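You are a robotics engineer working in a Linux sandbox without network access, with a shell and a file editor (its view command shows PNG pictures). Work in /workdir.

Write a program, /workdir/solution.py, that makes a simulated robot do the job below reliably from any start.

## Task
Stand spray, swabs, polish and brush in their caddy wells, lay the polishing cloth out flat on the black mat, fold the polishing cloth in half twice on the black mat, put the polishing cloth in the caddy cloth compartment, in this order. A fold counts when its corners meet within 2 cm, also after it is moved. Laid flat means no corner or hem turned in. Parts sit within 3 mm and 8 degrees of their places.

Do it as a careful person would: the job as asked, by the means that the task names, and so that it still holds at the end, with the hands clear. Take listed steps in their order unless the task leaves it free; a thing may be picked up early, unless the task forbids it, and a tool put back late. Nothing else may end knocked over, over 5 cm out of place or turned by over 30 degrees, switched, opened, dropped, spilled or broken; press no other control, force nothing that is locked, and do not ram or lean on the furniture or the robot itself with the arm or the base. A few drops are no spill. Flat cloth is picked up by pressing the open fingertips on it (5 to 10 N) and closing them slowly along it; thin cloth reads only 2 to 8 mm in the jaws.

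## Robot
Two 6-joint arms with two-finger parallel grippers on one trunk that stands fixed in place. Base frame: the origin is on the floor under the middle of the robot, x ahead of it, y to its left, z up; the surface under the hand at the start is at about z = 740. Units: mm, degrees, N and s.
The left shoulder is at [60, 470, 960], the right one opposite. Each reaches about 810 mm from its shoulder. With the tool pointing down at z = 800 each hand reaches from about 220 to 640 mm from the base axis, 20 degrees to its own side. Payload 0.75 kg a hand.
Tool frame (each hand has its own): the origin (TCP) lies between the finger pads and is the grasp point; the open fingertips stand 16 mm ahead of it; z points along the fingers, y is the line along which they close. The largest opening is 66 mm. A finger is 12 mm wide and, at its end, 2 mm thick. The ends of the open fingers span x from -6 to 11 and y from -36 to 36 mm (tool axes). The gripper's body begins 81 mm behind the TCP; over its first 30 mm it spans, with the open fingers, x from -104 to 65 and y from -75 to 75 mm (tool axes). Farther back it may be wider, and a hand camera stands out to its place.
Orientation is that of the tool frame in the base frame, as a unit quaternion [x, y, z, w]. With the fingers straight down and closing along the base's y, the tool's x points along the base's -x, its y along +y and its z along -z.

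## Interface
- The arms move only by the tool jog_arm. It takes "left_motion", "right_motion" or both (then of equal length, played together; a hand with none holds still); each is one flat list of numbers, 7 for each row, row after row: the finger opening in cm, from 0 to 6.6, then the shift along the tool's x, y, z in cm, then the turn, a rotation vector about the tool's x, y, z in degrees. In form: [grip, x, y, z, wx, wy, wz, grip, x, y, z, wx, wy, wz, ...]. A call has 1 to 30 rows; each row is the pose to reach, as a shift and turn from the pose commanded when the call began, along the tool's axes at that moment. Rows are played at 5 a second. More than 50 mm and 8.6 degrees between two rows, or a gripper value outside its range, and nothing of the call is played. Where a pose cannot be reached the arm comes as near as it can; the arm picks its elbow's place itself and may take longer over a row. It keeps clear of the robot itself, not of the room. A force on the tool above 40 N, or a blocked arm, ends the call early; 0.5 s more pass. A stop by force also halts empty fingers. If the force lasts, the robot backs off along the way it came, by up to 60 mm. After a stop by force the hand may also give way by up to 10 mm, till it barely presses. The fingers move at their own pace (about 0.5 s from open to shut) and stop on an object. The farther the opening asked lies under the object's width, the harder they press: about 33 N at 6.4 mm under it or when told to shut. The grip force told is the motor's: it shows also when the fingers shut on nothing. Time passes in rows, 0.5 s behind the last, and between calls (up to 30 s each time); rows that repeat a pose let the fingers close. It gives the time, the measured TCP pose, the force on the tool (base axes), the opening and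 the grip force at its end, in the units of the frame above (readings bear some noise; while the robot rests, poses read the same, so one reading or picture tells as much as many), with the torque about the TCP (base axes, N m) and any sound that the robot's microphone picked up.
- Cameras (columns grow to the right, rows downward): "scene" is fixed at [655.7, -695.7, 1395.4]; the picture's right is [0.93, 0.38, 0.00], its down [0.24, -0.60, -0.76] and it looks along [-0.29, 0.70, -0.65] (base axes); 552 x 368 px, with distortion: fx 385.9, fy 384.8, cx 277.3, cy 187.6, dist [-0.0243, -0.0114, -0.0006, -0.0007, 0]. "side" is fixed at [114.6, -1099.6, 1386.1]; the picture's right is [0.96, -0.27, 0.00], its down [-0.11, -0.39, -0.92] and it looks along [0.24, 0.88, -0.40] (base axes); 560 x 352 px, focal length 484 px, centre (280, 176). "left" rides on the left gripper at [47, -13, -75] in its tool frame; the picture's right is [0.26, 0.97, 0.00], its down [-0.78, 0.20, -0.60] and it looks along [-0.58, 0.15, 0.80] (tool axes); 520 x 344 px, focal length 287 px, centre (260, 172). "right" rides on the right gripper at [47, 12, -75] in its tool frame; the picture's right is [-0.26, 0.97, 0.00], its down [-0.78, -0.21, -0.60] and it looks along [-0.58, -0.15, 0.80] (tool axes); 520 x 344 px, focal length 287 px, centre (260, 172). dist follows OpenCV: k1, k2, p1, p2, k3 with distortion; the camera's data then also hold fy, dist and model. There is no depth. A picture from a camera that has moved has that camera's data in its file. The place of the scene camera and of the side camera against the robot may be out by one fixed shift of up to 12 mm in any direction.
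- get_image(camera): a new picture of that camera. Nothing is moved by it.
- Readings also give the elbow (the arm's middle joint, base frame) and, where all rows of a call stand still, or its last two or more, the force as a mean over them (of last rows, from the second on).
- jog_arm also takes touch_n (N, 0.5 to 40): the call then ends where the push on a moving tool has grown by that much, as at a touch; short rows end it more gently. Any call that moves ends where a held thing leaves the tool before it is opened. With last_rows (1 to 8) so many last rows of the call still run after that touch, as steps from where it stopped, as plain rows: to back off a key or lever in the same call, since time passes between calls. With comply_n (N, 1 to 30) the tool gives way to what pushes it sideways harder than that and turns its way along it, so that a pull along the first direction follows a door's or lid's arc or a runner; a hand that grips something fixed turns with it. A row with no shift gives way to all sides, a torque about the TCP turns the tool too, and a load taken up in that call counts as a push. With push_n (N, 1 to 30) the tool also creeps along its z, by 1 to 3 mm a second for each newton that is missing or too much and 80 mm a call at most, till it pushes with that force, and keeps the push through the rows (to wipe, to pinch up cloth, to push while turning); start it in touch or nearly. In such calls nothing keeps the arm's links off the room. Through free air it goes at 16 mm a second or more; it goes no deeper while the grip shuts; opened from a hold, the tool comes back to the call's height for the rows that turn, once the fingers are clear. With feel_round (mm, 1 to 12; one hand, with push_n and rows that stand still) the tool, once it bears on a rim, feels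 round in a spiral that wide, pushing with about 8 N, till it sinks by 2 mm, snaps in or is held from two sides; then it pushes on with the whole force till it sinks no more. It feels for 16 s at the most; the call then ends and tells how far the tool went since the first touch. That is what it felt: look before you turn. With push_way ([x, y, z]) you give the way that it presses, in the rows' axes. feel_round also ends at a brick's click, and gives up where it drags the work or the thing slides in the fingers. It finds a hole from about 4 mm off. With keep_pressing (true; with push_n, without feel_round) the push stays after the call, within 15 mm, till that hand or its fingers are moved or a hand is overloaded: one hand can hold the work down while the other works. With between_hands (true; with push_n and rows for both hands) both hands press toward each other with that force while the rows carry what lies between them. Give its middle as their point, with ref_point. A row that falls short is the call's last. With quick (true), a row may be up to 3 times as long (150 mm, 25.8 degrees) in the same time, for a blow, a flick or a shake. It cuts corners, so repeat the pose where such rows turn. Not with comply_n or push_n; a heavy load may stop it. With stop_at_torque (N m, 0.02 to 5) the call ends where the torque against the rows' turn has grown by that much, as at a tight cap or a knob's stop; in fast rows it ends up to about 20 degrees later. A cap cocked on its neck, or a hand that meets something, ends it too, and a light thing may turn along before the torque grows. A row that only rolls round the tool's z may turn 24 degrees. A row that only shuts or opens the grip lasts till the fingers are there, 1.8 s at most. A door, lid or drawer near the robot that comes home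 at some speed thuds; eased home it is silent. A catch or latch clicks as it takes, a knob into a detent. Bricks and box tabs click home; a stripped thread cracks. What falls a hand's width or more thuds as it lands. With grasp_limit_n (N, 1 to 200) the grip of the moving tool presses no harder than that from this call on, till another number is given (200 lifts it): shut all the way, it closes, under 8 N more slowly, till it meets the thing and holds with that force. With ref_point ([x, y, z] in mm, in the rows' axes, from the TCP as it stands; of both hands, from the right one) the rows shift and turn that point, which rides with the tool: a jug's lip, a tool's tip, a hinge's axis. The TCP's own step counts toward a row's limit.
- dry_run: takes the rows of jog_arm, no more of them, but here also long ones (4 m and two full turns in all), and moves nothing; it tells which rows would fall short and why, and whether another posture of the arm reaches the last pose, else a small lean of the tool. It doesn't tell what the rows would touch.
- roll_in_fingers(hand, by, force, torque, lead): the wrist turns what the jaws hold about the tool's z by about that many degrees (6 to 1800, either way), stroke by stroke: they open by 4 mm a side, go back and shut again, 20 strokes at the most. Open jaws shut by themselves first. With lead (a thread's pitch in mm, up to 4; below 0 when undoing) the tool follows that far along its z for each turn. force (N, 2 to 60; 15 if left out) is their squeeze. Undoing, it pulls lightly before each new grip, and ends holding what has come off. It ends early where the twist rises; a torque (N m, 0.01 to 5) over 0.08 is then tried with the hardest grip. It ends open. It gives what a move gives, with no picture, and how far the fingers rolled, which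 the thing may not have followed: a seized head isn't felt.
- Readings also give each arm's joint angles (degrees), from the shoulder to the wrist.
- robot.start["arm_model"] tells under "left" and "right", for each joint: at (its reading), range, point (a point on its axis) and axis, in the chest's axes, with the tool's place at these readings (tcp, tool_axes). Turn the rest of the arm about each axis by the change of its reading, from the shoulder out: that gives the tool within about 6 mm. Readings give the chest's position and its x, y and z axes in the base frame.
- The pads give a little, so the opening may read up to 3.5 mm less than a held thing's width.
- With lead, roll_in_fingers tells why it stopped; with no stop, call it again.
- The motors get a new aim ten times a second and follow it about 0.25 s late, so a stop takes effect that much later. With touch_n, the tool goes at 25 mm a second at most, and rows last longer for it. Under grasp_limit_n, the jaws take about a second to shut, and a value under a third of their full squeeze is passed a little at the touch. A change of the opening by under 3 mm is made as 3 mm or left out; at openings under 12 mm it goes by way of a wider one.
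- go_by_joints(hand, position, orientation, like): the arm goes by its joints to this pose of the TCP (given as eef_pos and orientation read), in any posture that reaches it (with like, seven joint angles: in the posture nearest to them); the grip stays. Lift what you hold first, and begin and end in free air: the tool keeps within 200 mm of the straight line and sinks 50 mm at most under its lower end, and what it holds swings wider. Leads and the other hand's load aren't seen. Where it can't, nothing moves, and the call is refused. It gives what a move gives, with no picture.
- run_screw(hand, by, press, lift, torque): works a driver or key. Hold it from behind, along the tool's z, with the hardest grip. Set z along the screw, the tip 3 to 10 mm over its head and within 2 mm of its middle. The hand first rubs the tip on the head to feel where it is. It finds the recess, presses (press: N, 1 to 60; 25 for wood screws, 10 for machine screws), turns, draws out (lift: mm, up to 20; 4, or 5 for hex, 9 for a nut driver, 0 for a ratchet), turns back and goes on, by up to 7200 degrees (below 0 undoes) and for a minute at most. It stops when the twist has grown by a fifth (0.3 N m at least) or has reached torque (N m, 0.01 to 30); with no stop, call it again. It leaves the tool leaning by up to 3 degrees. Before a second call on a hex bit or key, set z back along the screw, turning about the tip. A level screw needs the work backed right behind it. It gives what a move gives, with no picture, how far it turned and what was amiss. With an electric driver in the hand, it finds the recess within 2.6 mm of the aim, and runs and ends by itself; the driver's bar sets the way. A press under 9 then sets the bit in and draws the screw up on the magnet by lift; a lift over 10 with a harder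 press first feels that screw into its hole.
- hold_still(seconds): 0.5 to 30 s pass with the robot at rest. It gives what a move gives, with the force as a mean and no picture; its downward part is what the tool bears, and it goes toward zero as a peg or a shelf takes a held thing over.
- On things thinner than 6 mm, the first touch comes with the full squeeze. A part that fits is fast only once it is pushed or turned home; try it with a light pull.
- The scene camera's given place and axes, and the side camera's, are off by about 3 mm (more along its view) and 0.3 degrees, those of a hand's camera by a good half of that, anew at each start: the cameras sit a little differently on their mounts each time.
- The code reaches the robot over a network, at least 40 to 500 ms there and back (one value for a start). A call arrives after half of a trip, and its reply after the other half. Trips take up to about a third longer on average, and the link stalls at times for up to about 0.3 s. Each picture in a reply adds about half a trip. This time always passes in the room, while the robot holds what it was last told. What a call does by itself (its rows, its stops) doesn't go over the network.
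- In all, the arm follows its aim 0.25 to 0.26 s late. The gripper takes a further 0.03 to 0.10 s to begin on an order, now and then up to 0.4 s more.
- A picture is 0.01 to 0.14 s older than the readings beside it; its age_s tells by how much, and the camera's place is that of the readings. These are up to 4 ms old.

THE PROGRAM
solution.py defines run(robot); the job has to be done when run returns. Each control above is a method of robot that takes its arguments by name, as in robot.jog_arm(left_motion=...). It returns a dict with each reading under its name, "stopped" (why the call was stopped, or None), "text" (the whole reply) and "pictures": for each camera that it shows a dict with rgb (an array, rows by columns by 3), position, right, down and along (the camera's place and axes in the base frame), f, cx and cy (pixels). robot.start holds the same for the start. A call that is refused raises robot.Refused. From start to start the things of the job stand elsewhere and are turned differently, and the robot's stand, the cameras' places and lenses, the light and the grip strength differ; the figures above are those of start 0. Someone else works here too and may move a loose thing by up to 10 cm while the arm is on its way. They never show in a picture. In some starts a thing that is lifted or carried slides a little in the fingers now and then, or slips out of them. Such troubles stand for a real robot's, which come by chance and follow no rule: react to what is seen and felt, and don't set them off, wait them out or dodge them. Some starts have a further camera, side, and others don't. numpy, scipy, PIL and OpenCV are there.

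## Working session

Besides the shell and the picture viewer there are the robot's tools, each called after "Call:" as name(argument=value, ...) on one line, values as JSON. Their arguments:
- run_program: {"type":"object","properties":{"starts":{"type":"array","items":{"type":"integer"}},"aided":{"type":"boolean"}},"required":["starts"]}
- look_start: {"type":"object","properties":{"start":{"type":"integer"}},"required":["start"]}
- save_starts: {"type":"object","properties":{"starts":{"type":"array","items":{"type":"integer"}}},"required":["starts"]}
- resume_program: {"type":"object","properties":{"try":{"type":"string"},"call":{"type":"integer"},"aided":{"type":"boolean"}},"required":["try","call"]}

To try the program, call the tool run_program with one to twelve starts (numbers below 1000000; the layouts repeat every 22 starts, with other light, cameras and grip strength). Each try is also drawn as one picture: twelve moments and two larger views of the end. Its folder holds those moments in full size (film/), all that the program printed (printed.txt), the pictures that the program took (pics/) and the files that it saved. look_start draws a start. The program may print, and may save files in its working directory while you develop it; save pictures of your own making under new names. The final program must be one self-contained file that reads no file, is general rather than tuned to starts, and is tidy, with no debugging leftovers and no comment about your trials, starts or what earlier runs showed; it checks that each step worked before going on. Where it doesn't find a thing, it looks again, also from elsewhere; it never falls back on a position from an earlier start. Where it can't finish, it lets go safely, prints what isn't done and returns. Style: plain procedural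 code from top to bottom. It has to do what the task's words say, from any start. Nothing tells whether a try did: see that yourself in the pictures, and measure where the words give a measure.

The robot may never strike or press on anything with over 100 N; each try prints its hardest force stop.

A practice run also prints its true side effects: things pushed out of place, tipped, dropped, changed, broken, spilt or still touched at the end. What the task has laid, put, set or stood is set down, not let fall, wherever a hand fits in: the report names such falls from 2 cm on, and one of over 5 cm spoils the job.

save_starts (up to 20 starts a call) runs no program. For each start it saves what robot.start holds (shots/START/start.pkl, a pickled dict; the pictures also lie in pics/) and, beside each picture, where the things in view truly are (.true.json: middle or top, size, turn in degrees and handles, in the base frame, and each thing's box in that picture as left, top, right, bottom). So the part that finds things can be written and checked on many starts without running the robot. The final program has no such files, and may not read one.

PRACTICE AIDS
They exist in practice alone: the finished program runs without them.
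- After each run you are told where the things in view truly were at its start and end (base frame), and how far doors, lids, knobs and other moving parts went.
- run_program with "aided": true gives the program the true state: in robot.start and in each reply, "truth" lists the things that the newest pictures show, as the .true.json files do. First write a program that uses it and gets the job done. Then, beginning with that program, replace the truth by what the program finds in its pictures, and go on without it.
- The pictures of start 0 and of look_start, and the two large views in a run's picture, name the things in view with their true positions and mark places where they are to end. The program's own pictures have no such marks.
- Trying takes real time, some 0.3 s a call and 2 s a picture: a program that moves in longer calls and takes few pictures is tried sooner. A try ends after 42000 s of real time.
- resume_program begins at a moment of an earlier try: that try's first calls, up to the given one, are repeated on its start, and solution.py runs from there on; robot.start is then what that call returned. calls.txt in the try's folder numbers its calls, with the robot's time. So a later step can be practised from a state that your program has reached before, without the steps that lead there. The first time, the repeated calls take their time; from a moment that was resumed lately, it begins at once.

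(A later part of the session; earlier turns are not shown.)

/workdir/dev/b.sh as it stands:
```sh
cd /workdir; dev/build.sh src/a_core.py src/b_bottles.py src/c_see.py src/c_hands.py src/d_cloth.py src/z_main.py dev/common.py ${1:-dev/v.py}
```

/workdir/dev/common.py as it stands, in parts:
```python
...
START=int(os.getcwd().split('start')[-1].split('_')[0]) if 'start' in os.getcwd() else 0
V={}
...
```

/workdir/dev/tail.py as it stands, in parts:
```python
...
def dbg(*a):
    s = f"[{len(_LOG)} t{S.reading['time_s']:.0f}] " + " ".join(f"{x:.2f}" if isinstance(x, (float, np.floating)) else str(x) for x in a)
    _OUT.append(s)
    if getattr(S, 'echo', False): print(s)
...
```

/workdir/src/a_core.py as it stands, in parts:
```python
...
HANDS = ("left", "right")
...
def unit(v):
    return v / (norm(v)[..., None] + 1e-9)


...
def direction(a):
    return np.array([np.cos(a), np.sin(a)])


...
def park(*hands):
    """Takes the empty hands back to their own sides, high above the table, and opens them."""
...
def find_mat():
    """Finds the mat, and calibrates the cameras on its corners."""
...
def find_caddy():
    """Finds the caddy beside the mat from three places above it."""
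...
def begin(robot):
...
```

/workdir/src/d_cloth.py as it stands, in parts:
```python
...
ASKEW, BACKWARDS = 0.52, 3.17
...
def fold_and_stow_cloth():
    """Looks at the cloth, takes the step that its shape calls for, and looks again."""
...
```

```bash
cd /workdir && cat src/d_cloth.py src/z_main.py
```

```text
# ---------------------------------------------------------------- spreading the cloth

# distance from the end, height and roll of the hands while they lay down what hangs from them
SPREAD_PATH = ((360, 285, 0), (265, 230, 0), (75, 45, 0), (0, 28, 0))
HALF_PATH = ((205, 160, 0), (145, 125, 0.2), (35, 25, 0.4), (0, 18, 0.6))
QUARTER_PATH = ((195, 158, 0.7), (195, 140, 0.7), (160, 126, 0.7), (130, 106, 0.7), (85, 66, 0.8), (35, 25, 0.8),
                (0, 18, 0.8))
HEM, INSET, ALONG_HEM = 5.0, 23.0, 8.0
ASKEW, BACKWARDS = 0.52, 3.17


def on_mat(x, y):
    """The place x behind the nearest line of the mat on which the hands work, and y left of its middle."""
    return from_frame(frame("mat"), (max(20 - MAT_HALF[0], 242 - frame("mat")[0]) + x, y))


def best_y():
    """How far left of the mat's middle both hands work best, with the fingers clear of the caddy."""
    return np.clip(-40 - frame("mat")[1], -25, 10)


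def within_reach(hand, xy):
    arm = xy - SHOULDER[hand][:2]
    return xy - unit(arm) * max(norm(arm) - 565, 0)


def lies_on_mat(cloth):
    return (np.abs(to_frame(frame("mat"), cloth.edge)) < MAT_HALF + 4).all()


def hem_end(corner, sign):
    """A corner as the end of the hem that leaves it anticlockwise (1) or clockwise (-1).

    Gives the point, and the headings along that hem and across it.
    """
    return corner.point, corner.bisector - sign * np.pi / 4, corner.bisector + sign * np.pi / 4


def pinch_place(point, along, across):
    """Where to pinch beside the end of a hem, and the yaws that close across the hem."""
    return point + ALONG_HEM * direction(along) + INSET * direction(across), [along, along + np.pi]


def pull(cloth, corner, end):
    """Draws a corner over the mat to the place end; tells whether a hand could reach it."""
    for hand, sign in product(("right", "left"), (1, -1)):
        goal = within_reach(hand, end)
        turn = np.clip(0.7 * wrap(frame("mat")[2] - 0.9 - corner.bisector), -0.8, 0.8)
        grips = best_grips({hand: grip_options(hand, *pinch_place(*hem_end(corner, sign)), turn, goal)})
        if grips:
            if pinch(cloth, grips, 35.0, 45, thickest=9):
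                ends = {hand: (goal, grips[hand][1] + turn, 0.0)}
                carry([(between(grips, ends, share), 25, 0) for share in (0.3, 0.6, 1)], None, 100)
                smooth_out(ends, hem_end(corner, sign)[2] + turn)
            return True
    return False


def uncurl(cloth):
    """Draws the cloth's nearest lobe away from its raised edge, so that a corner curled under there trails out.

    The edge is raised where some view shows cloth outside it. Returns the step's name, or None if there is no
    such edge within reach.
    """
    tip = cloth.edge[cloth.edge[:, 0] < cloth.edge[:, 0].min() + 22].mean(0)
    xy = tip + 26 * unit(cloth.middle - tip)
    outside = np.fmax.reduce(cloth_layers(cloth.views, cloth.edge - 6 * cloth.inward, TABLE + 2))
    raised = cloth.edge[(outside > 0.5) & (norm(cloth.edge - tip) < 65)]
    if len(raised) < 12:
        return None
    away = unit(unit(cloth.middle - xy) + 2 * unit(xy - raised.mean(0)))
    xy = xy + 4 * away
    dbg("TRY uncurl", len(raised), int(np.degrees(heading(away))), local(xy, heading(away), tip))
    for hand in HANDS[::-1]:
        if grips := best_grips({hand: grip_options(hand, xy, [outward(hand, xy)])}):
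            return "uncurl" if stroke(cloth, grips, {hand: 50 * at(away, 0)}) else "miss"
    return None


def make_hold(score, places, length, facing, crosswise=None, thickest=9.0):
    """Two places to lift the cloth by, anticlockwise, with the promise of laying it flat and the length between them.

    crosswise is the added cost of closing along the hem rather than across it; None rules that out.
    """
    crosswise = 0.4 if crosswise is None and not facing else crosswise
    return SimpleNamespace(score=score, places=places, length=length, facing=facing, crosswise=crosswise,
                           thickest=thickest)


def spread(cloth, hold, goal=None):
    """Lifts the cloth at two places and lays it out on the mat; returns the step's name, or None if out of reach.

    A hem that faces the robot stays on its side. Otherwise the hands go away from the robot, so that the
    corners that hang lowest come to lie where they are best reached.
    """
    yaw = frame("mat")[2] + (0 if hold.facing else 0.15)
    middle = on_mat(25, best_y()) if hold.facing else on_mat(max(275, 545 - on_mat(0, 0)[0]), best_y() + 20)
    middle, yaw = goal or (middle, yaw)
    for hands in (HANDS,) if hold.facing else (HANDS[::-1], HANDS):
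        places, options, turns, corners = dict(zip(hands, hold.places)), {}, {}, {}
        if abs(wrap(heading(places["left"][0] - places["right"][0]) - np.pi / 2)) > 1.75:
            continue
        for hand in HANDS:
            point, along, across = places[hand]
            corners[hand] = middle + SIGN[hand] * hold.length / 2 * direction(yaw + np.pi / 2)
            turns[hand] = wrap(yaw - SIGN[hand] * np.pi / 2 - along)
            options[hand] = grip_options(hand, *pinch_place(point, along, across), turns[hand], corners[hand])
            if hold.crosswise is not None:
                options[hand] += [(cost + hold.crosswise, grip) for cost, grip in
                                  grip_options(hand, *pinch_place(point, across, along), turns[hand], corners[hand])]
        grips = best_grips(options, 23.0, (160, 285))
        if grips:
            S.held = [grip[0] for grip in grips.values()]
            if not pinch(cloth, grips, 35.0, 45, thickest=hold.thickest):
                return "miss"
            ends = {hand: (from_frame(np.r_[corners[hand], turns[hand]], xy - places[hand][0]), start + turns[hand], 0)
                    for hand, (xy, start, _) in grips.items()}
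            level = best_grips({hand: grip_options(hand, xy, [end]) for hand, (xy, end, _) in ends.items()})
            way = yaw if hold.facing else yaw + np.pi
            drag_lay(grips, level or ends, way, SPREAD_PATH)
            if level:
                smooth_out(level, way)
            else:
                let_go(ends, yaw, roll=0.0)
            S.held = list(corners.values())
            return "spread" if hold.facing else "turn"
    return None


def find_holds(cloth, corners):
    """Pairs of places at which two hands might lift the cloth.

    Best are both ends of a hem, then a corner and a place along its hem, then any two tips far apart.
    """
    holds, count = [], len(cloth.edge)

    def add(weights, score, places, length):
        holds.extend(make_hold(weight * score, places, length, facing) for weight, facing in zip(weights, (True, False)))

    for a, b in permutations(corners, 2):
        arc, chord, places = (b.index - a.index) % count, norm(a.point - b.point), [hem_end(a, 1), hem_end(b, -1)]
        likely = np.exp(-((arc - SIDE + 8) / 40) ** 2) * ramp(chord, 130, 245) ** 2 * ramp(chord, SIDE + 20, SIDE + 8)
        add((1.6, 0.6), likely * a.quality * b.quality, places, SIDE - 3)
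        if arc < count / 2 and chord > 180:
            add((0.006, 0.02), (chord / SIDE) ** 2 * (0.5 + a.quality + b.quality), places, min(chord - 15, 335))
    for corner, sign, arc in product(corners, (1, -1), range(280, 160, -22)):
        hem = cloth.edge[(corner.index + sign * np.arange(arc)) % count]
        along = heading(hem[-30] - hem[-1])
        place = (hem[-1], along, along - sign * np.pi / 2)
        innermost = pinch_place(*place)[0] + 16 * direction(place[2])
        if cv2.pointPolygonTest(cloth.edge.astype(np.float32), tuple(innermost), True) > 4:
            score = corner.quality * (arc / 280) ** 2 * ramp(norm(hem[-1] - hem[0]) / arc, 0.88, 0.97)
            add((0.07, 0.25), score, [hem_end(corner, sign), place][::sign], arc)
    return [hold for hold in holds if hold.score > 0.001]


def side_hold(cloth, box, side, score, facing, deeper=0.0, **options):
    """A hold at the ends of the straight part of the outline's near (0) or far (2) side, or that much deeper."""
    along = heading(box.corners[side] - box.corners[side - 1])
    across = along + np.pi / 2
    onward, off = to_frame(np.r_[box.corners[side], along], cloth.edge).T
    first, last = (cloth.edge[(sign * onward - 4 * np.abs(off)).argmax()] + deeper * direction(across) for sign in (-1, 1))
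    places = [(first, along, across), (last, along + np.pi, across)]
    return make_hold(score, places, min(norm(last - first), SIDE) - 3, facing, **options)


def near_side_whole(box, most):
    return box.sides[::2].min() > SIDE - 18 and max(box.hollow, *box.dents[::3]) < most


def open_up(cloth, box, last, dice):
    """Takes one step with a cloth that does not lie flat; returns its name.

    The places that were held last count for less, as they did not lead to a flat cloth. A turn has
    brought fresh corners near, so the next step spreads the cloth from there.
    """
    corners = find_corners(cloth)
    for corner in corners:
        fresh = min([ramp(norm(corner.point - xy), 40, 100) for xy in S.held], default=1)
        corner.blunt = corner.quality < 0.5
        corner.quality = (corner.quality + 0.05) * (0.3 + 0.7 * fresh) * dice.uniform(0.8, 1)
    corners.sort(key=lambda corner: -corner.quality)
    S.held = []
    dbg("corners", [(c.point, round(c.quality, 2), true_corner(c.point)) for c in corners if c.quality > 0.1 or true_corner(c.point)])
    for corner in corners if last in (None, "uncurl") else []:
        inward = cloth.middle - corner.point
        if inward[0] > max(0.65 * norm(inward), 55 if last is None else 35):
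            if corner.blunt and last is None and (step := uncurl(cloth)):
                return step
            if pull(cloth, corner, on_mat(55, min(to_frame(frame("mat"), corner.point)[1] + 140, 120))):
                return "pull"
    holds = find_holds(cloth, corners)
    if last == "turn" and cloth.share > 0.6:
        holds.append(side_hold(cloth, box, 0, 0.08, True))
    elif last in ("draw", "iron") and cloth.share > 0.85:
        holds.append(side_hold(cloth, box, 0, 9, near_side_whole(box, 13) and dice.random() < 0.7))
    holds.sort(key=lambda hold: -hold.score * (0.02 if last == "turn" and not hold.facing else 1))
    for rank, hold in enumerate(holds):
        labels = [true_corner(place[0]) for place in hold.places]
        if step := spread(cloth, hold):
            dbg("hold", rank, hold.score, int(hold.length), labels)
            return step
    if any(pull(cloth, corner, on_mat(100, 0) + 0.3 * (corner.point - cloth.middle)) for corner in corners):
        return "pull"
    raise Unfinished("the cloth lies out of reach")


def draw_flat(cloth, box):
    """Draws the cloth away by its far corners, which unrolls the near hem; tells whether there was room for it."""
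    _, right, left, _ = box.corners
    along = unit(left - right)
    away = np.array([along[1], -along[0]])
    depth = to_frame(np.r_[(left + right) / 2, heading(away)], cloth.edge)[:, 0]
    near = (depth < -SIDE / 2) & (cloth.inward @ away > 0.6)
    distance = np.clip(2 * (SIDE + depth[near].max()) + 20, 40, 110) if near.any() else 110
    x, y = to_frame(frame("mat"), (left + right) / 2)
    x = next(x for x in np.arange(min(x + distance, MAT_HALF[0] - 70), -400, -4)
             if norm(from_frame(frame("mat"), (x - SIDE / 2, best_y() + SIDE / 2)) - SHOULDER["left"][:2]) < 626)
    distance = x - to_frame(frame("mat"), (left + right) / 2)[0]
    y += np.clip(best_y() - y, -distance / 3, distance / 3)
    yaw = heading(away) + np.clip(wrap(frame("mat")[2] - heading(away)), -distance / 600, distance / 600)
    goal, now = np.r_[from_frame(frame("mat"), (x, y)), yaw], np.r_[(left + right) / 2, heading(away)]
    grips, shifts = {}, {}
    for hand, back in product(HANDS, range(110, 10, -8)):
        place = np.array([-back, SIGN[hand] * (norm(left - right) / 2 - 14)])
        start, end = from_frame(now, place), from_frame(goal, place + [0, SIGN[hand] * (SIDE - norm(left - right)) / 2])
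        options = grip_options(hand, end, [outward(hand, end)])
        if options and options[0][1][2] < 0.65 and reachable(hand, *tip_pose((start, *options[0][1][1:]))):
            grips[hand], shifts[hand] = (start, *options[0][1][1:]), at(end - start, 0)
    dbg("draw_flat", distance, {hand: (to_frame(now, grips[hand][0]), shifts[hand]) for hand in grips})
    if distance < 25 or len(grips) < 2:
        return False
    if stroke(cloth, grips, shifts):
        S.held = [xy + distance * away for xy in S.held]
    return True


def is_flat(cloth, box, slack):
    """No corner or hem is turned in, and no side falls short by more than slack."""
    return (cloth.share > 0.94 and box.hollow < 10 and box.dents.max() < 12 and box.sides.min() > SIDE - slack
            and lies_on_mat(cloth))


def flatten(cloth, box, history):
    """Takes one step with a cloth that lies nearly flat; returns its name, or None if none is of use.

    Ironing takes out the creases between the ends of the shorter diagonal.
    """
    recent = list(takewhile(lambda step: step in ("draw", "iron"), history[::-1]))
    S.ironed = S.ironed if "iron" in recent else []
    far_side_whole = box.sides[1] > SIDE - 28 and box.dents[1:3].max() < (24 if "turn" in history else 12)
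    if cloth.share > 0.8 and far_side_whole and not (near_side_whole(box, 9) and lies_on_mat(cloth)):
        if recent.count("draw") < 2 and draw_flat(cloth, box):
            return "draw"
    if cloth.share < 0.92 or box.dents[::3].max() > 14 or box.dents.max() > 24:
        return None
    missing = SIDE * np.sqrt(2) - norm(box.tips[:2] - box.tips[2:])
    right = missing.argmax()
    slack = (box.sides.min() < SIDE - 14 or box.hollow > 10 or box.dents.max() > 12
             or right not in S.ironed and missing[right] > (18 if S.ironed and "turn" not in history else 10))
    distance = np.clip(missing[right] / 2 + 14, 20, 32)
    if slack and S.ironed.count(right) < 2 and stretch(cloth, box.tips[[right + 2, right]], 9, distance):
        S.ironed.append(right)
        return "iron"
    return None


# ---------------------------------------------------------------- folding and stowing the cloth

def line_grips(line, insets, end, across_end):
    """Grips at the ends of a fold's line (left end first), and the same grips with the line's middle at end."""
    across = heading(line[0] - line[1])
    turn = wrap(across_end - across)
    places = {hand: xy - SIGN[hand] * inset * direction(across) for hand, xy, inset in zip(HANDS, line, insets)}
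    span = norm(places["left"] - places["right"])
    ends = {hand: end + SIGN[hand] * span / 2 * direction(across_end) for hand in HANDS}
    grips = best_grips({hand: grip_options(hand, places[hand], [across, across + np.pi], turn, ends[hand])
                        for hand in HANDS}, 24.0)
    return grips, grips and {hand: (ends[hand], yaw + turn, lean * (hand == "left"))
                             for hand, (_, yaw, lean) in grips.items()}


def fold_first(cloth, box):
    """Lifts the cloth by the middles of its side hems and lays it down doubled; returns the step's name.

    It is laid askew, so that both hands reach the next fold's line.
    """
    near_right, far_right, far_left, near_left = box.corners
    aside = ramp(frame("mat")[1], -50, 0)
    way = frame("mat")[2] - ASKEW - 0.2 * aside
    middle = on_mat(np.clip(410 - on_mat(0, 0)[0], 135 + 15 * aside, 150), -12 - 24 * aside)
    end = middle - SIDE / 4 * direction(way)
    creased = np.sign(np.mean([(xy - cloth.middle) @ direction(box.yaw) for xy in S.held] or [0]))
    line = [(near + far) / 2 + creased * 0.35 * np.clip(296 - side, 0, 12) * unit(far - near)
            for near, far, side in ((near_left, far_left, box.sides[2]), (near_right, far_right, box.sides[0]))]
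    dbg("line", creased, box.sides)
    grips, ends = line_grips(line, (HEM, HEM), end, way + np.pi / 2)
    if not grips:
        return None
    if not pinch(cloth, grips, 34.0, 170):
        return "miss"
    drag_lay(grips, ends, way, HALF_PATH)
    let_go(ends, way, roll=0.6)
    S.held, S.hem_way = [grip[0] for grip in ends.values()], way
    return "fold1"


def straighten(cloth, box):
    """Draws the ends of the doubled cloth apart, nearer to its shorter side; tells whether the hands reach them."""
    across, along = to_frame(np.r_[cloth.middle, box.yaw], cloth.edge).T
    for line in (np.clip(2 * (box.sides[3] - box.sides[1]), -40, 25), 0):
        ends = cloth.edge[[(SIGN[hand] * along - 2 * np.abs(across - line)).argmax() for hand in HANDS]]
        if stretch(cloth, ends, 20, (SIDE - norm(ends[0] - ends[1])) / 2 + 20):
            return True
    return False


def fold_second(cloth, box):
    """The left hand takes the spine and the right hand both layers of the open edge; returns the step's name."""
    near_right, far_right, far_left, near_left = box.corners
    spine, hem = (near_left + near_right) / 2, (far_left + far_right) / 2 + unit(far_left - far_right)
    end = on_mat(max(150, 400 - on_mat(0, 0)[0]), np.clip(-41 - frame("mat")[1], -56, 84))
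    grips, ends = line_grips([spine, hem], (2.7, V["inset"]), end, BACKWARDS - np.pi / 2)
    if not grips:
        return None
    if failure := pinch_both_layers(cloth, grips):
        return failure
    dbg("half", [grip_width(hand) for hand in HANDS], snap("left") and "", mism())
    span = norm((fingertips("left") - fingertips("right"))[:2]) + V["wider"]
    dbg("TRY span", span, norm(ends["left"][0] - ends["right"][0]) + 8)
    xy, yaw = ends["left"][0] + span * direction(BACKWARDS + np.pi / 2), ends["right"][1]
    ends["right"] = xy, yaw, 0.0
    drag_lay(grips, ends, BACKWARDS, QUARTER_PATH[:4])
    # the farther the hand rolls over, the less the layers stagger, and leaning lets it roll farther
    ends["right"] = xy, yaw, -0.38
    lay(ends, BACKWARDS, QUARTER_PATH[4:])
    let_go(ends, BACKWARDS, 9.5, 0.8)
    S.held = [grip[0] for grip in ends.values()]
    return "fold2"


def unfold(cloth, box, folds, misses):
    """Opens the last fold again: spreads the cloth from the free hem of its top layer. Returns the step's name.

    Two layers in the jaws would stay folded, so after such a miss the hands pinch deeper and the other way round.
    """
    facing = direction(box.yaw)[0] < 0.4
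    deeper = 12.5 * ((folds == 2) + 2 * (not facing) + misses)
    hold = side_hold(cloth, box, 2, 9, facing, deeper, crosswise=0.8 * (-1) ** misses,
                     thickest=2.95 if folds == 1 and misses < 2 else 9.0)
    goal = (on_mat(14 + deeper, np.clip(40 - frame("mat")[1], 0, 105)), -0.24) if folds == 2 else None
    step = spread(cloth, hold, goal)
    dbg("TRY unfold", facing, deeper, int(hold.length), step)
    if step == "spread" and folds == 2:
        S.hem_way, step = goal[1] - np.pi / 2, "unfold"
    return step


def trail(points, towards):
    """The headings that a cloth takes up while it is drawn along these points."""
    headings = [towards]
    for step in np.diff(points, axis=0):
        headings.append(headings[-1] + norm(step) / 140 * np.sin(heading(step) - headings[-1]))
    return np.array(headings)


def stow(cloth, box):
    """Takes the folded cloth by its closed corner and draws it over the wall into the compartment."""
    closed, _, loose, _ = box.corners
    towards, final = heading(closed - loose), frame("caddy")[2] + np.pi / 4
    inner, opening, inward = 30.0, 40.0, -direction(towards)
    xy = closed + (inner - opening / 2) * inward
    start = closed + inner * inward
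    end = from_frame(frame("caddy"), COMPARTMENT + [78, 84] - 0.5 * inner)
    routes = []
    for x, y in product(range(-150, -20, 10), range(-160, -20, 20)):
        via = from_frame(frame("caddy"), (x, y))
        points = np.r_[np.linspace(start, via, 9), np.linspace(via, end, 9)[1:]]
        headings = trail(points, towards)
        routes.append((300 * abs(headings[-1] - final) + norm(via - start) + norm(end - via), points, headings))
    _, points, headings = min(routes, key=lambda route: route[0])
    dbg("route", to_frame(frame("caddy"), points[[0, 8, 16]]).ravel(), np.degrees(headings[[0, 8, 16]] - final))
    grips = best_grips({"left": grip_options("left", xy, [towards - np.pi / 2], final - towards, end)})
    if grips and pinch(cloth, grips, opening, 100, 4.0, 9, at(inward, 0)):
        _, yaw, lean = grips["left"]
        ends = {"left": (end, yaw + final - towards, 0.0)}
        carry([({"left": (point, yaw + now - towards, lean * ramp(k, 6, 0))}, 42 - 12 * ramp(k, 6, 8), 0.4 * ramp(k, 8, 13))
               for k, (point, now) in enumerate(zip(points, headings))], final, 60)
        dbg("lay", grip_width("left"), mism())
        let_go(ends, final, 16, 0.4)
    return bool(grips)


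def is_half(cloth, box):
    return 0.44 < cloth.share < 0.56 and box.depth < 158 and 280 < box.width < 310 and box.dents.max() < 13


def is_quarter(cloth, box):
    return 0.235 < cloth.share < 0.29 and max(box.depth, box.width) < 170 and box.dents[2] < 17 and box.dents.max() < 22


def in_compartment(cloth):
    dbg("in_compartment", to_frame(frame("caddy"), cloth.middle) - COMPARTMENT, (to_frame(frame("caddy"), cloth.edge) - COMPARTMENT).min(0), (to_frame(frame("caddy"), cloth.edge) - COMPARTMENT).max(0))
    return (np.abs(to_frame(frame("caddy"), cloth.middle) - COMPARTMENT) < 45).all()


def fold_and_stow_cloth():
    """Looks at the cloth, takes the step that its shape calls for, and looks again."""
    folds, history, dice = 0, [], np.random.default_rng(0)
    S.held, S.ironed, S.hem_way = [], [], frame("mat")[2] - ASKEW
    for _ in range(V["steps"]):
        park(*HANDS)
        loosen("caddy", 3, 0.02)
        cloth = see_cloth()
        if not cloth:
            raise Unfinished("the cloth was not found")
        folds = min(folds, 0 if cloth.share > 0.7 else 1 if cloth.share > 0.38 else 2)
        box = fit_box(cloth, (frame("mat")[2], S.hem_way, BACKWARDS)[folds])
        misses = len(list(takewhile(lambda step: step == "miss", history[::-1])))
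        last = history[-1 - misses] if len(history) > misses else None
        report(history, cloth, box); checkpoint(str(len(history)), history=history, folds=folds)
        if stop_here(history, cloth, box) or folds == 2 and in_compartment(cloth):
            return
        if last != "turn" and (step := flatten(cloth, box, history)):
            folds = 0
        elif last != "turn" and is_flat(cloth, box, 19) and (step := fold_first(cloth, box)):
            folds = 1
        elif folds and last in ("fold1", "straighten") and misses < 3 and is_half(cloth, box) and (step := fold_second(cloth, box)):
            folds = 2 if step == "fold2" else 1
        elif last in ("fold2", "stow") and is_quarter(cloth, box) and stow(cloth, box):
            step = "stow"
        elif folds == 1 and (last == "slip" or box.sides[1::2].min() < 286 and history[-2:] != 2 * ["straighten"]) and straighten(cloth, box):
            step = "straighten"
        elif folds and misses < 4 and (step := unfold(cloth, box, folds, misses)):
            folds *= step in ("miss", "unfold")
        else:
            folds, step = 0, open_up(cloth, fit_box(cloth, frame("mat")[2]), last, dice)
        history.append(step)
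    raise Unfinished("the cloth is not folded and stowed")


# ---------------------------------------------------------------- the job

def set_down():
    """Lowers whatever a hand still holds till it bears on something, and lets go of it."""
    for hand in HANDS:
        if S.opening[hand] < 1 and grip_width(hand) > 0.7:
            creep(hand, at(pose(hand)[0], TABLE + TIP + 8), aim(hand)[1], 6, free_above=np.inf)
            set_grip(hand, min(grip_width(hand) + 22, OPEN))


def run(robot):
    begin(robot); variant(STARTS.index(START))
    try:
        park(*HANDS)
        find_mat()
        find_caddy()
        for name in BOTTLES:
            stand_bottle(name)
        fold_and_stow_cloth()
    except (Unfinished, robot.Refused) as reason:
        set_down()
        undone = [name for name in BOTTLES if name not in S.filled] + ["polishing cloth"]
        print(f"Not done: {', '.join(undone)} ({reason})")
    park(*HANDS)
```

```bash
cd /workdir && cat src/c_see.py; cat dev/q2.py; cat dev/sum.py; cat dev/build.sh
```

```text
# ---------------------------------------------------------------- seeing the cloth

SIDE = 298.0
CELL = 1.5


def cloth_colour(view):
    """How much each pixel looks like the light blue cloth, also where it has a pale sheen or is overexposed."""
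    r, g, b = np.moveaxis(view.rgb / view.light[..., None], -1, 0)
    blue = np.maximum(ramp(b - r, 0.12, 0.42), ramp(b - r, 0.1, 0.2) * ramp(view.light, 150, 190))
    glare = ramp(view.raw[..., 2] * 1.0, 235, 250) * ramp(view.raw[..., 1] * 1.0 - view.raw[..., 0], 10, 25)
    return np.maximum(blue * ramp(b - g, -0.05, 0.05) * ramp(g - r, 0.03, 0.13), glare)


def cloth_layers(views, xy, z):
    """For each view, how cloth-coloured these points look; nan where it does not see them."""
    layers = []
    for view in views:
        pixels = project(view, at(xy, z))
        layers.append(np.where(sample(view.free, pixels) > 0.99, sample(cloth_colour(view), pixels), np.nan))
    return np.array(layers)


def map_cloth(views, z=TABLE + 2):
    """The anticlockwise outline, in steps of 1 mm, of what all views show as cloth at this height, or None."""
    grid = table_grid(frame("mat")[:2] + [20, 60], (380, 440), CELL)
    shown = (np.nan_to_num(np.fmin.reduce(cloth_layers(views, grid, z))) > 0.5).astype(np.uint8)
    for operation, size in ((cv2.MORPH_OPEN, 3), (cv2.MORPH_CLOSE, 5)):
        shown = cv2.morphologyEx(shown, operation, np.ones((size, size), np.uint8))
    contours = cv2.findContours(shown, cv2.RETR_EXTERNAL, cv2.CHAIN_APPROX_NONE)[0]
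    contour = max(contours, key=cv2.contourArea, default=None)
    if contour is None or cv2.contourArea(contour) * CELL ** 2 < 3000:
        return None
    edge = gaussian_filter1d(grid[contour[:, 0, 1], contour[:, 0, 0]], 1.2, axis=0, mode="wrap")
    if cv2.contourArea(edge.astype(np.float32), True) < 0:
        edge = edge[::-1]
    length = np.r_[0, np.cumsum(norm(np.diff(edge, axis=0)))]
    edge = np.stack([np.interp(np.arange(length[-1]), length, column) for column in edge.T], -1)
    inward = unit(np.roll(edge, -2, 0) - np.roll(edge, 2, 0))[:, ::-1] * [-1, 1]
    edge -= CELL / 2 * inward
    moments = cv2.moments(edge.astype(np.float32))
    unseen = np.isnan(cloth_layers(views, edge - 5 * inward, z)).all(0)
    return SimpleNamespace(views=views, edge=edge, inward=inward, unseen=edge[unseen], share=moments["m00"] / SIDE ** 2,
                           middle=np.array([moments["m10"], moments["m01"]]) / moments["m00"])


def see_cloth():
    """Maps the cloth with both hands' cameras, and looks again where its outline leaves their sight."""
    cloth = map_cloth([snap("scene")])
    guess, apart, views = cloth.middle if cloth else frame("mat")[:2], 70.0, []
    for _ in range(3):
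        for hand in HANDS:
            across = direction(outward(hand, guess) + np.pi / 2)
            for shift in (-apart, apart):
                views.append(calibrate(snap_at(hand, at(guess + shift * across, TABLE), 400, row=0.05)))
            park(hand)
        cloth = map_cloth(views)
        if cloth and len(cloth.unseen) < 8:
            break
        guess, apart = (cloth.unseen.mean(0), apart) if cloth else (frame("mat")[:2], 2 * apart)
    return cloth


def sight_shift(view, cloth, point, radius):
    """How far the outline round a point lies from where it was mapped; None if the cloth is no longer there."""
    lines = cloth.edge[:, None] + cloth.inward[:, None] * np.arange(-11.75, 12, 0.5)[:, None]
    profiles = cloth_layers([view], lines, TABLE + 2)[0]
    seen = np.isfinite(profiles).all(1)
    found = seen & (profiles[:, :3].mean(1) < 0.3) & (profiles[:, -3:].mean(1) > 0.7)
    dbg("sight_shift", view.name, seen.sum(), found.sum())
    if found.sum() < 0.45 * seen.sum():
        return None
    found &= norm(cloth.edge - point) < radius
    normals, depths = cloth.inward[found], 12 - 0.5 * (profiles[found] > 0.5).sum(1)
    return np.linalg.solve(normals.T @ normals + 8 * np.eye(2), normals.T @ depths)


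def fit_line(points):
    """A point on the line through these points, and its direction from the first to the last."""
    middle = points.mean(0)
    along = np.linalg.svd(points - middle, full_matrices=False)[2][0]
    return middle, along * np.sign(along @ (points[-1] - points[0]))


def crossing(first, second):
    (a, u), (b, v) = first, second
    return a + u * np.linalg.lstsq(np.c_[u, -v], b - a, rcond=None)[0][0]


def fit_box(cloth, way):
    """The outline as a four-sided figure, seen along about the heading way.

    Gives the least rectangle's yaw, depth and width; the corners (near right, far right, far left, near left),
    the outline's tips next to them, how far these fall short and the distance from each tip to the next;
    and the depth of the outline's deepest hollow.
    """
    middle, _, angle = cv2.minAreaRect(cloth.edge.astype(np.float32))
    yaw = way + wrap(4 * (np.radians(angle) - way)) / 4
    local = to_frame(np.r_[middle, yaw], cloth.edge)
    half = np.abs(local).max(0)
    nearest = np.c_[half + local, half - local].argmin(1)
    lines = []
    for side in range(4):
        points = cloth.edge[nearest == side]
        kept = points if len(points) > 20 else cloth.edge
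        for _ in range(4):
            a, u = fit_line(kept)
            off = np.abs((kept - a) @ [u[1], -u[0]])
            kept = kept[off <= np.percentile(off, 88)]
        lines.append((a, u))
    corners = np.array([crossing(lines[side], lines[(side + 1) % 4]) for side in range(4)])
    tips = cloth.edge[(cloth.edge @ direction(yaw + np.radians([-135, -45, 45, 135]))).argmax(0)]
    hull = cv2.convexHull(cloth.edge.astype(np.float32))
    return SimpleNamespace(yaw=yaw, depth=2 * half[0], width=2 * half[1], corners=corners, tips=tips,
                           dents=norm(cloth.edge[:, None] - corners).min(0), sides=norm(np.roll(tips, -1, 0) - tips),
                           hollow=max(cv2.pointPolygonTest(hull, tuple(point), True) for point in cloth.edge[::3]))


def find_corners(cloth):
    """The points of the outline, each with how much it looks like one of the cloth's own corners lying flat."""
    edge, count = cloth.edge, len(cloth.edge)
    ahead, behind = unit(np.roll(edge, -18, 0) - edge), unit(edge - np.roll(edge, 18, 0))
    bend = np.arctan2(behind[:, 0] * ahead[:, 1] - behind[:, 1] * ahead[:, 0], (ahead * behind).sum(1))
    disc = table_grid((0, 0), (12, 12), 1.0).reshape(-1, 2)
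    disc = disc[norm(disc) < 12]
    corners = []
    for i in np.flatnonzero((bend > 0.45) & (bend == maximum_filter1d(bend, 31, mode="wrap"))):
        lines = [fit_line(edge[(i + sign * np.arange(5, 26)) % count]) for sign in (1, -1)]
        point = crossing(*lines) if norm(crossing(*lines) - edge[i]) < 10 else edge[i]
        angle, bisector = np.arccos(np.clip(lines[0][1] @ lines[1][1], -1, 1)), unit(lines[0][1] + lines[1][1])
        inside = unit(disc) @ bisector > np.cos(angle / 2)
        wrong = np.abs(cloth_layers(cloth.views, point + disc, TABLE + 2) - inside).mean(1)
        wrong = wrong[np.isfinite(wrong)].mean() if np.isfinite(wrong).any() else 0.2
        quality = 1 / (1 + ((angle - np.pi / 2) / 0.35) ** 2) / (1 + (wrong / 0.1) ** 3)
        corners.append(SimpleNamespace(index=i, point=point, bisector=heading(bisector), quality=quality))
    return corners
"""q2.py rundirs: e (upper-lower), g (inner-outer), t at hang, lay, fold 2, stow"""
import sys,re,numpy as np
A={}
E=lambda c:np.r_[(c[1]+c[2]-c[0]-c[3])/2,(c[2]+c[3]-c[0]-c[1])/2,np.linalg.norm(c[:,None]-c,axis=-1).max()]
for d in sorted(sys.argv[1:]):
    L=open(d+'/dbg.txt').read().split('\n'); row=None
    v=[l[l.index('{'):].replace("'",'').replace(': ','=').replace(', ',',') for l in L if '] variant' in l][0]
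    for l in L:
        c=re.findall(r'\((-?\d+),(-?\d+),(-?\d+)\)',l); w=l[l.find(']')+2:]
        if w.startswith('half'):
            if row: break
            row=[]
        if len(c)==4 and row is not None and len(row)<4 and w.startswith(('hang','lay','SEE fold2','SEE stow')): row.append(E(np.array(c,int)))
    if row: A.setdefault(v,[]).append((d[5:8]+'_'+d.split('start')[-1],row+[np.full(7,np.nan)]*(4-len(row))))
f=lambda row:' | '.join('e%+3.0f,%+3.0f,%+3.0f g%+3.0f,%+3.0f,%+3.0f D%2.0f'%tuple(r) for r in row)
for v,rows in A.items():
    print(v)
    for n,row in rows: print(' %-8s'%n,f(row))
    print(' median  ',f(np.nanmedian([r for _,r in rows],0)))
"""sum.py rundirs: one line per cloth step (env X = more line kinds)"""
import sys,re,os
for d in sorted(sys.argv[1:],key=lambda d:(d.split('_')[0],int(d.split('start')[-1].strip('/')))):
    L=open(d+'/dbg.txt').read().split('\n')
    v=[l[l.index('{'):].replace("'",'').replace(': ','=').replace(', ',',') for l in L if '] variant' in l]
    out=f"== {d[5:]} {v[0] if v else ''} {L[-2]} {L[-4][-60:] if 'Error' in L[-4] or 'Unfin' in L[-4] else ''}"; on=False
    for l in L:
        l=re.sub(r'np\.float64\(([-\d.]+)\)',r'\1',l)
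        if '] SEE ' in l: on=True; out+='\n '+l[1:l.index(' ')]+' '+l[l.index('SEE')+4:l.index('|')+1]
        elif on and l.startswith('[') and '] ' in l:
            w=l[l.index(']')+2:].strip()
            if w.startswith('REPLY'):
                w='LOST'+re.search(r'\((\w)',w)[1] if 'held thing left' in w else 'OOR' if 'out of reach' in w else w[6:50]
                if not out.endswith(w+';'): out+=' '+w+';'
            elif w.startswith('corners'): pass
            elif w.split()[0] in ('shut','thick','TRY')+tuple(os.environ.get('X','').split()) or (w.startswith('shifts') and 'None' in w):
                out+=' '+w.replace(', ',',').replace('  ',' ')[:110]+';'
            elif w.startswith('wiped'): out+=' '+w[:7]+';'
    print(out)
#!/bin/bash
# usage: build.sh files...   (dev build with harness)
cd /workdir; cat "$@" dev/tail.py > solution.py; python3 -m py_compile solution.py && date
```

```bash
cd /workdir && for f in a_core b_bottles c_see c_hands d_cloth z_main; do cp src/$f.py dev/bak_${f}_049.py; done && python3 - <<'E'
p='src/d_cloth.py'; s=open(p).read()
s=s.replace("(far_left + far_right) / 2 + unit(far_left - far_right)","(far_left + far_right) / 2 + V[\"side\"] * unit(far_left - far_right)")
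s=s.replace("""    ends["right"] = xy, yaw, -0.38
""","""    ends["right"] = xy + V["late"] * direction(BACKWARDS + np.pi / 2), yaw, -0.38
""")
s=s.replace("""    inner, opening, inward = 30.0, 40.0, -direction(towards)
    xy = closed + (inner - opening / 2) * inward
""","""    inner, opening, twist = V["grip"]
    inward = -direction(towards + twist)
    closed = closed + 12 * twist * direction(box.yaw)
    xy = closed + (inner - opening / 2) * inward
""")
s=s.replace("[towards - np.pi / 2], final - towards, end)","[towards + twist - np.pi / 2], final - towards, end)")
open(p,'w').write(s)
E
cat > dev/v.py <<'E'
STARTS=[902,903,904,905,906,907,908,909,910,911,912,913]
def variant(k):
    V.update(steps=10,inset=20.,wider=11,side=[1,-4][k%2],late=[0,7][k//2%2],grip=[(30.,40.,0.45),(28.,38.,0.785),(21.,32.,0)][k%3])
    dbg('variant',V)
def stop_here(history,cloth,box):
    return len(_LOG)>430 or history[-1:]==['stow']
def run(robot):
    begin(robot); variant(STARTS.index(START))
    park(*HANDS); find_mat(); find_caddy()
    fold_and_stow_cloth()
E
sh dev/b.sh && timeout 500 python dev/t_mock.py 902 903 904 2>&1 | tail -12 | cut -c1-200; cat dev/t_mock.py | head -40
```

```text
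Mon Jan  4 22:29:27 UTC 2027
   laid 360 [309, 29, -64, 0] [456, -206, 132, 0]
   draw   stretch True   laid 205 [488, 80, -94, 0] [467, -204, 85, 0]
   laid 195 [348, -36, -35, 24] [452, -109, -35, 0]
   stow True  route [ -72.3 -270.9  -60.   -40.    64.    30. ] [ 5.6 36.   3.2]
   t 372 calls 237 cpu 6
== 904
   pull
   laid 360 [309, 29, -66, 0] [456, -205, 133, 0]
   draw   stretch True   laid 205 [495, 30, -96, 20] [465, -253, 83, 0]
   laid 195 [351, -80, -35, 24] [455, -154, -35, 0]
   stow True  route [ -81.3 -209.9  -60.   -40.    67.5   33.5] [ 7.8 29.6  0.3]
   t 368 calls 237 cpu 7
"""offline check of the cloth stage: perfect arms, drawn pictures, scripted cloth"""
exec(open('dev/mock.py').read())
import cv2,time,traceback
OUT={}
for s,n,lo,edge,*_ in pickle.load(open('view/corners.pkl','rb')): OUT.setdefault(int(s),[]).append(edge)
CAM={'left':([47,-13,-75],[0.26,0.97,0],[-0.78,0.2,-0.6],[-0.58,0.15,0.8]),'right':([47,12,-75],[-0.26,0.97,0],[-0.78,-0.21,-0.6],[-0.58,-0.15,0.8])}
for st in [int(a) for a in sys.argv[1:]] or [0,2,3,9,11,17,20]:
    os.getcwd=lambda:f'start{st}'
    G={}; exec(compile(open('/workdir/solution.py').read(),'sol','exec'),G); m,T=setup(G,st); S=G['S']; print('==',st); t0=time.time()
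    W={'poly':OUT.get(st,OUT[0])[0]}
    def fm(): t=T['black mat']; S.x[30:33]=[*t['top'][:2],np.radians(t['yaw']+90)]; S.x[33:36]=[*G['from_frame'](S.x[30:33],(0,345)),S.x[32]]
    def get_image(camera):
        pic=dict(m.start['pictures'][camera])
        if camera in CAM:
            p,a=m.P[camera]; pic.update(position=p+a@CAM[camera][0],**{k:a@v for k,v in zip(('right','down','along'),CAM[camera][1:])})
        v=G['make_view'](camera,pic); im=np.full(pic['rgb'].shape,70,np.uint8); poly=W['poly']
        poly=np.concatenate([np.linspace(a,b,8) for a,b in zip(poly,np.roll(poly,-1,0))])
        cv2.fillPoly(im,[np.int32(G['project'](v,G['at'](poly,742)).clip(-5000,5000)*16)],(110,180,240),shift=4); pic['rgb']=im
        return {'pictures':{camera:pic}}
    m.get_image=get_image
    def rect(xy,yaw,d,w): return G['from_frame'](np.r_[xy,yaw],[(0,-w/2),(d,-w/2),(d,w/2),(0,w/2)])
    def hook(name,after):
        f=G[name]
        def g(*a,**k):
            r=f(*a,**k); after(r,*a); return r
        G[name]=g
    def laid(r,grips,ends,way,path,*a):
        mid=np.mean([e[0] for e in ends.values()],0); L=path[0][0]
        print('   laid',L,*[np.r_[g[0],np.degrees(g[1:])].astype(int).tolist() for g in grips.values()])
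        W['poly']=rect(mid-6*G['direction'](way),way,*(((286,149) if np.linalg.norm(ends['left'][0]-ends['right'][0])<200 else (272,296) if len(G['_OUT'])%2 else (286,296)) if L>300 else (149,149) if len(ends)==1 or np.linalg.norm(ends['left'][0]-ends['right'][0])<200 else (149,297)))
    hook('drag_lay',laid)
    hook('stow',lambda r,*a:(print('   stow',r,[o for o in G['_OUT'] if 'route' in o][-1][8:]),W.update(poly=rect(G['from_frame'](S.x[33:36],(-75,-40)),S.x[35],150,150))))
    hook('pull',lambda r,*a:r and (print('   pull'),W.update(poly=OUT.get(st,OUT[0])[1])))
    def shape(p): return G['from_frame'](np.r_[G['on_mat'](50,G['best_y']()),S.x[32]],p)
    sq=[(0,-148),(297,-148),(297,148)]
    hook('draw_flat',lambda r,*a:r and (print('   draw',end=''),W.update(poly=shape(sq+[(7,141)]))))
    hook('stretch',lambda r,c,p,i,d:(print('   stretch',r,end=''),i==9 and W.update(poly=shape(sq+[(0,148)]))))
    hook('uncurl',lambda r,*a:print('   uncurl',r))
    hook('straighten',lambda r,*a:(print('   straighten',r),W.update(poly=W['half'])))
    hook('fold_second',lambda r,*a:r=='slip' and W.update(half=W['poly'],poly=W['poly']+0.1*(W['poly'][::-1]-W['poly'])))
```

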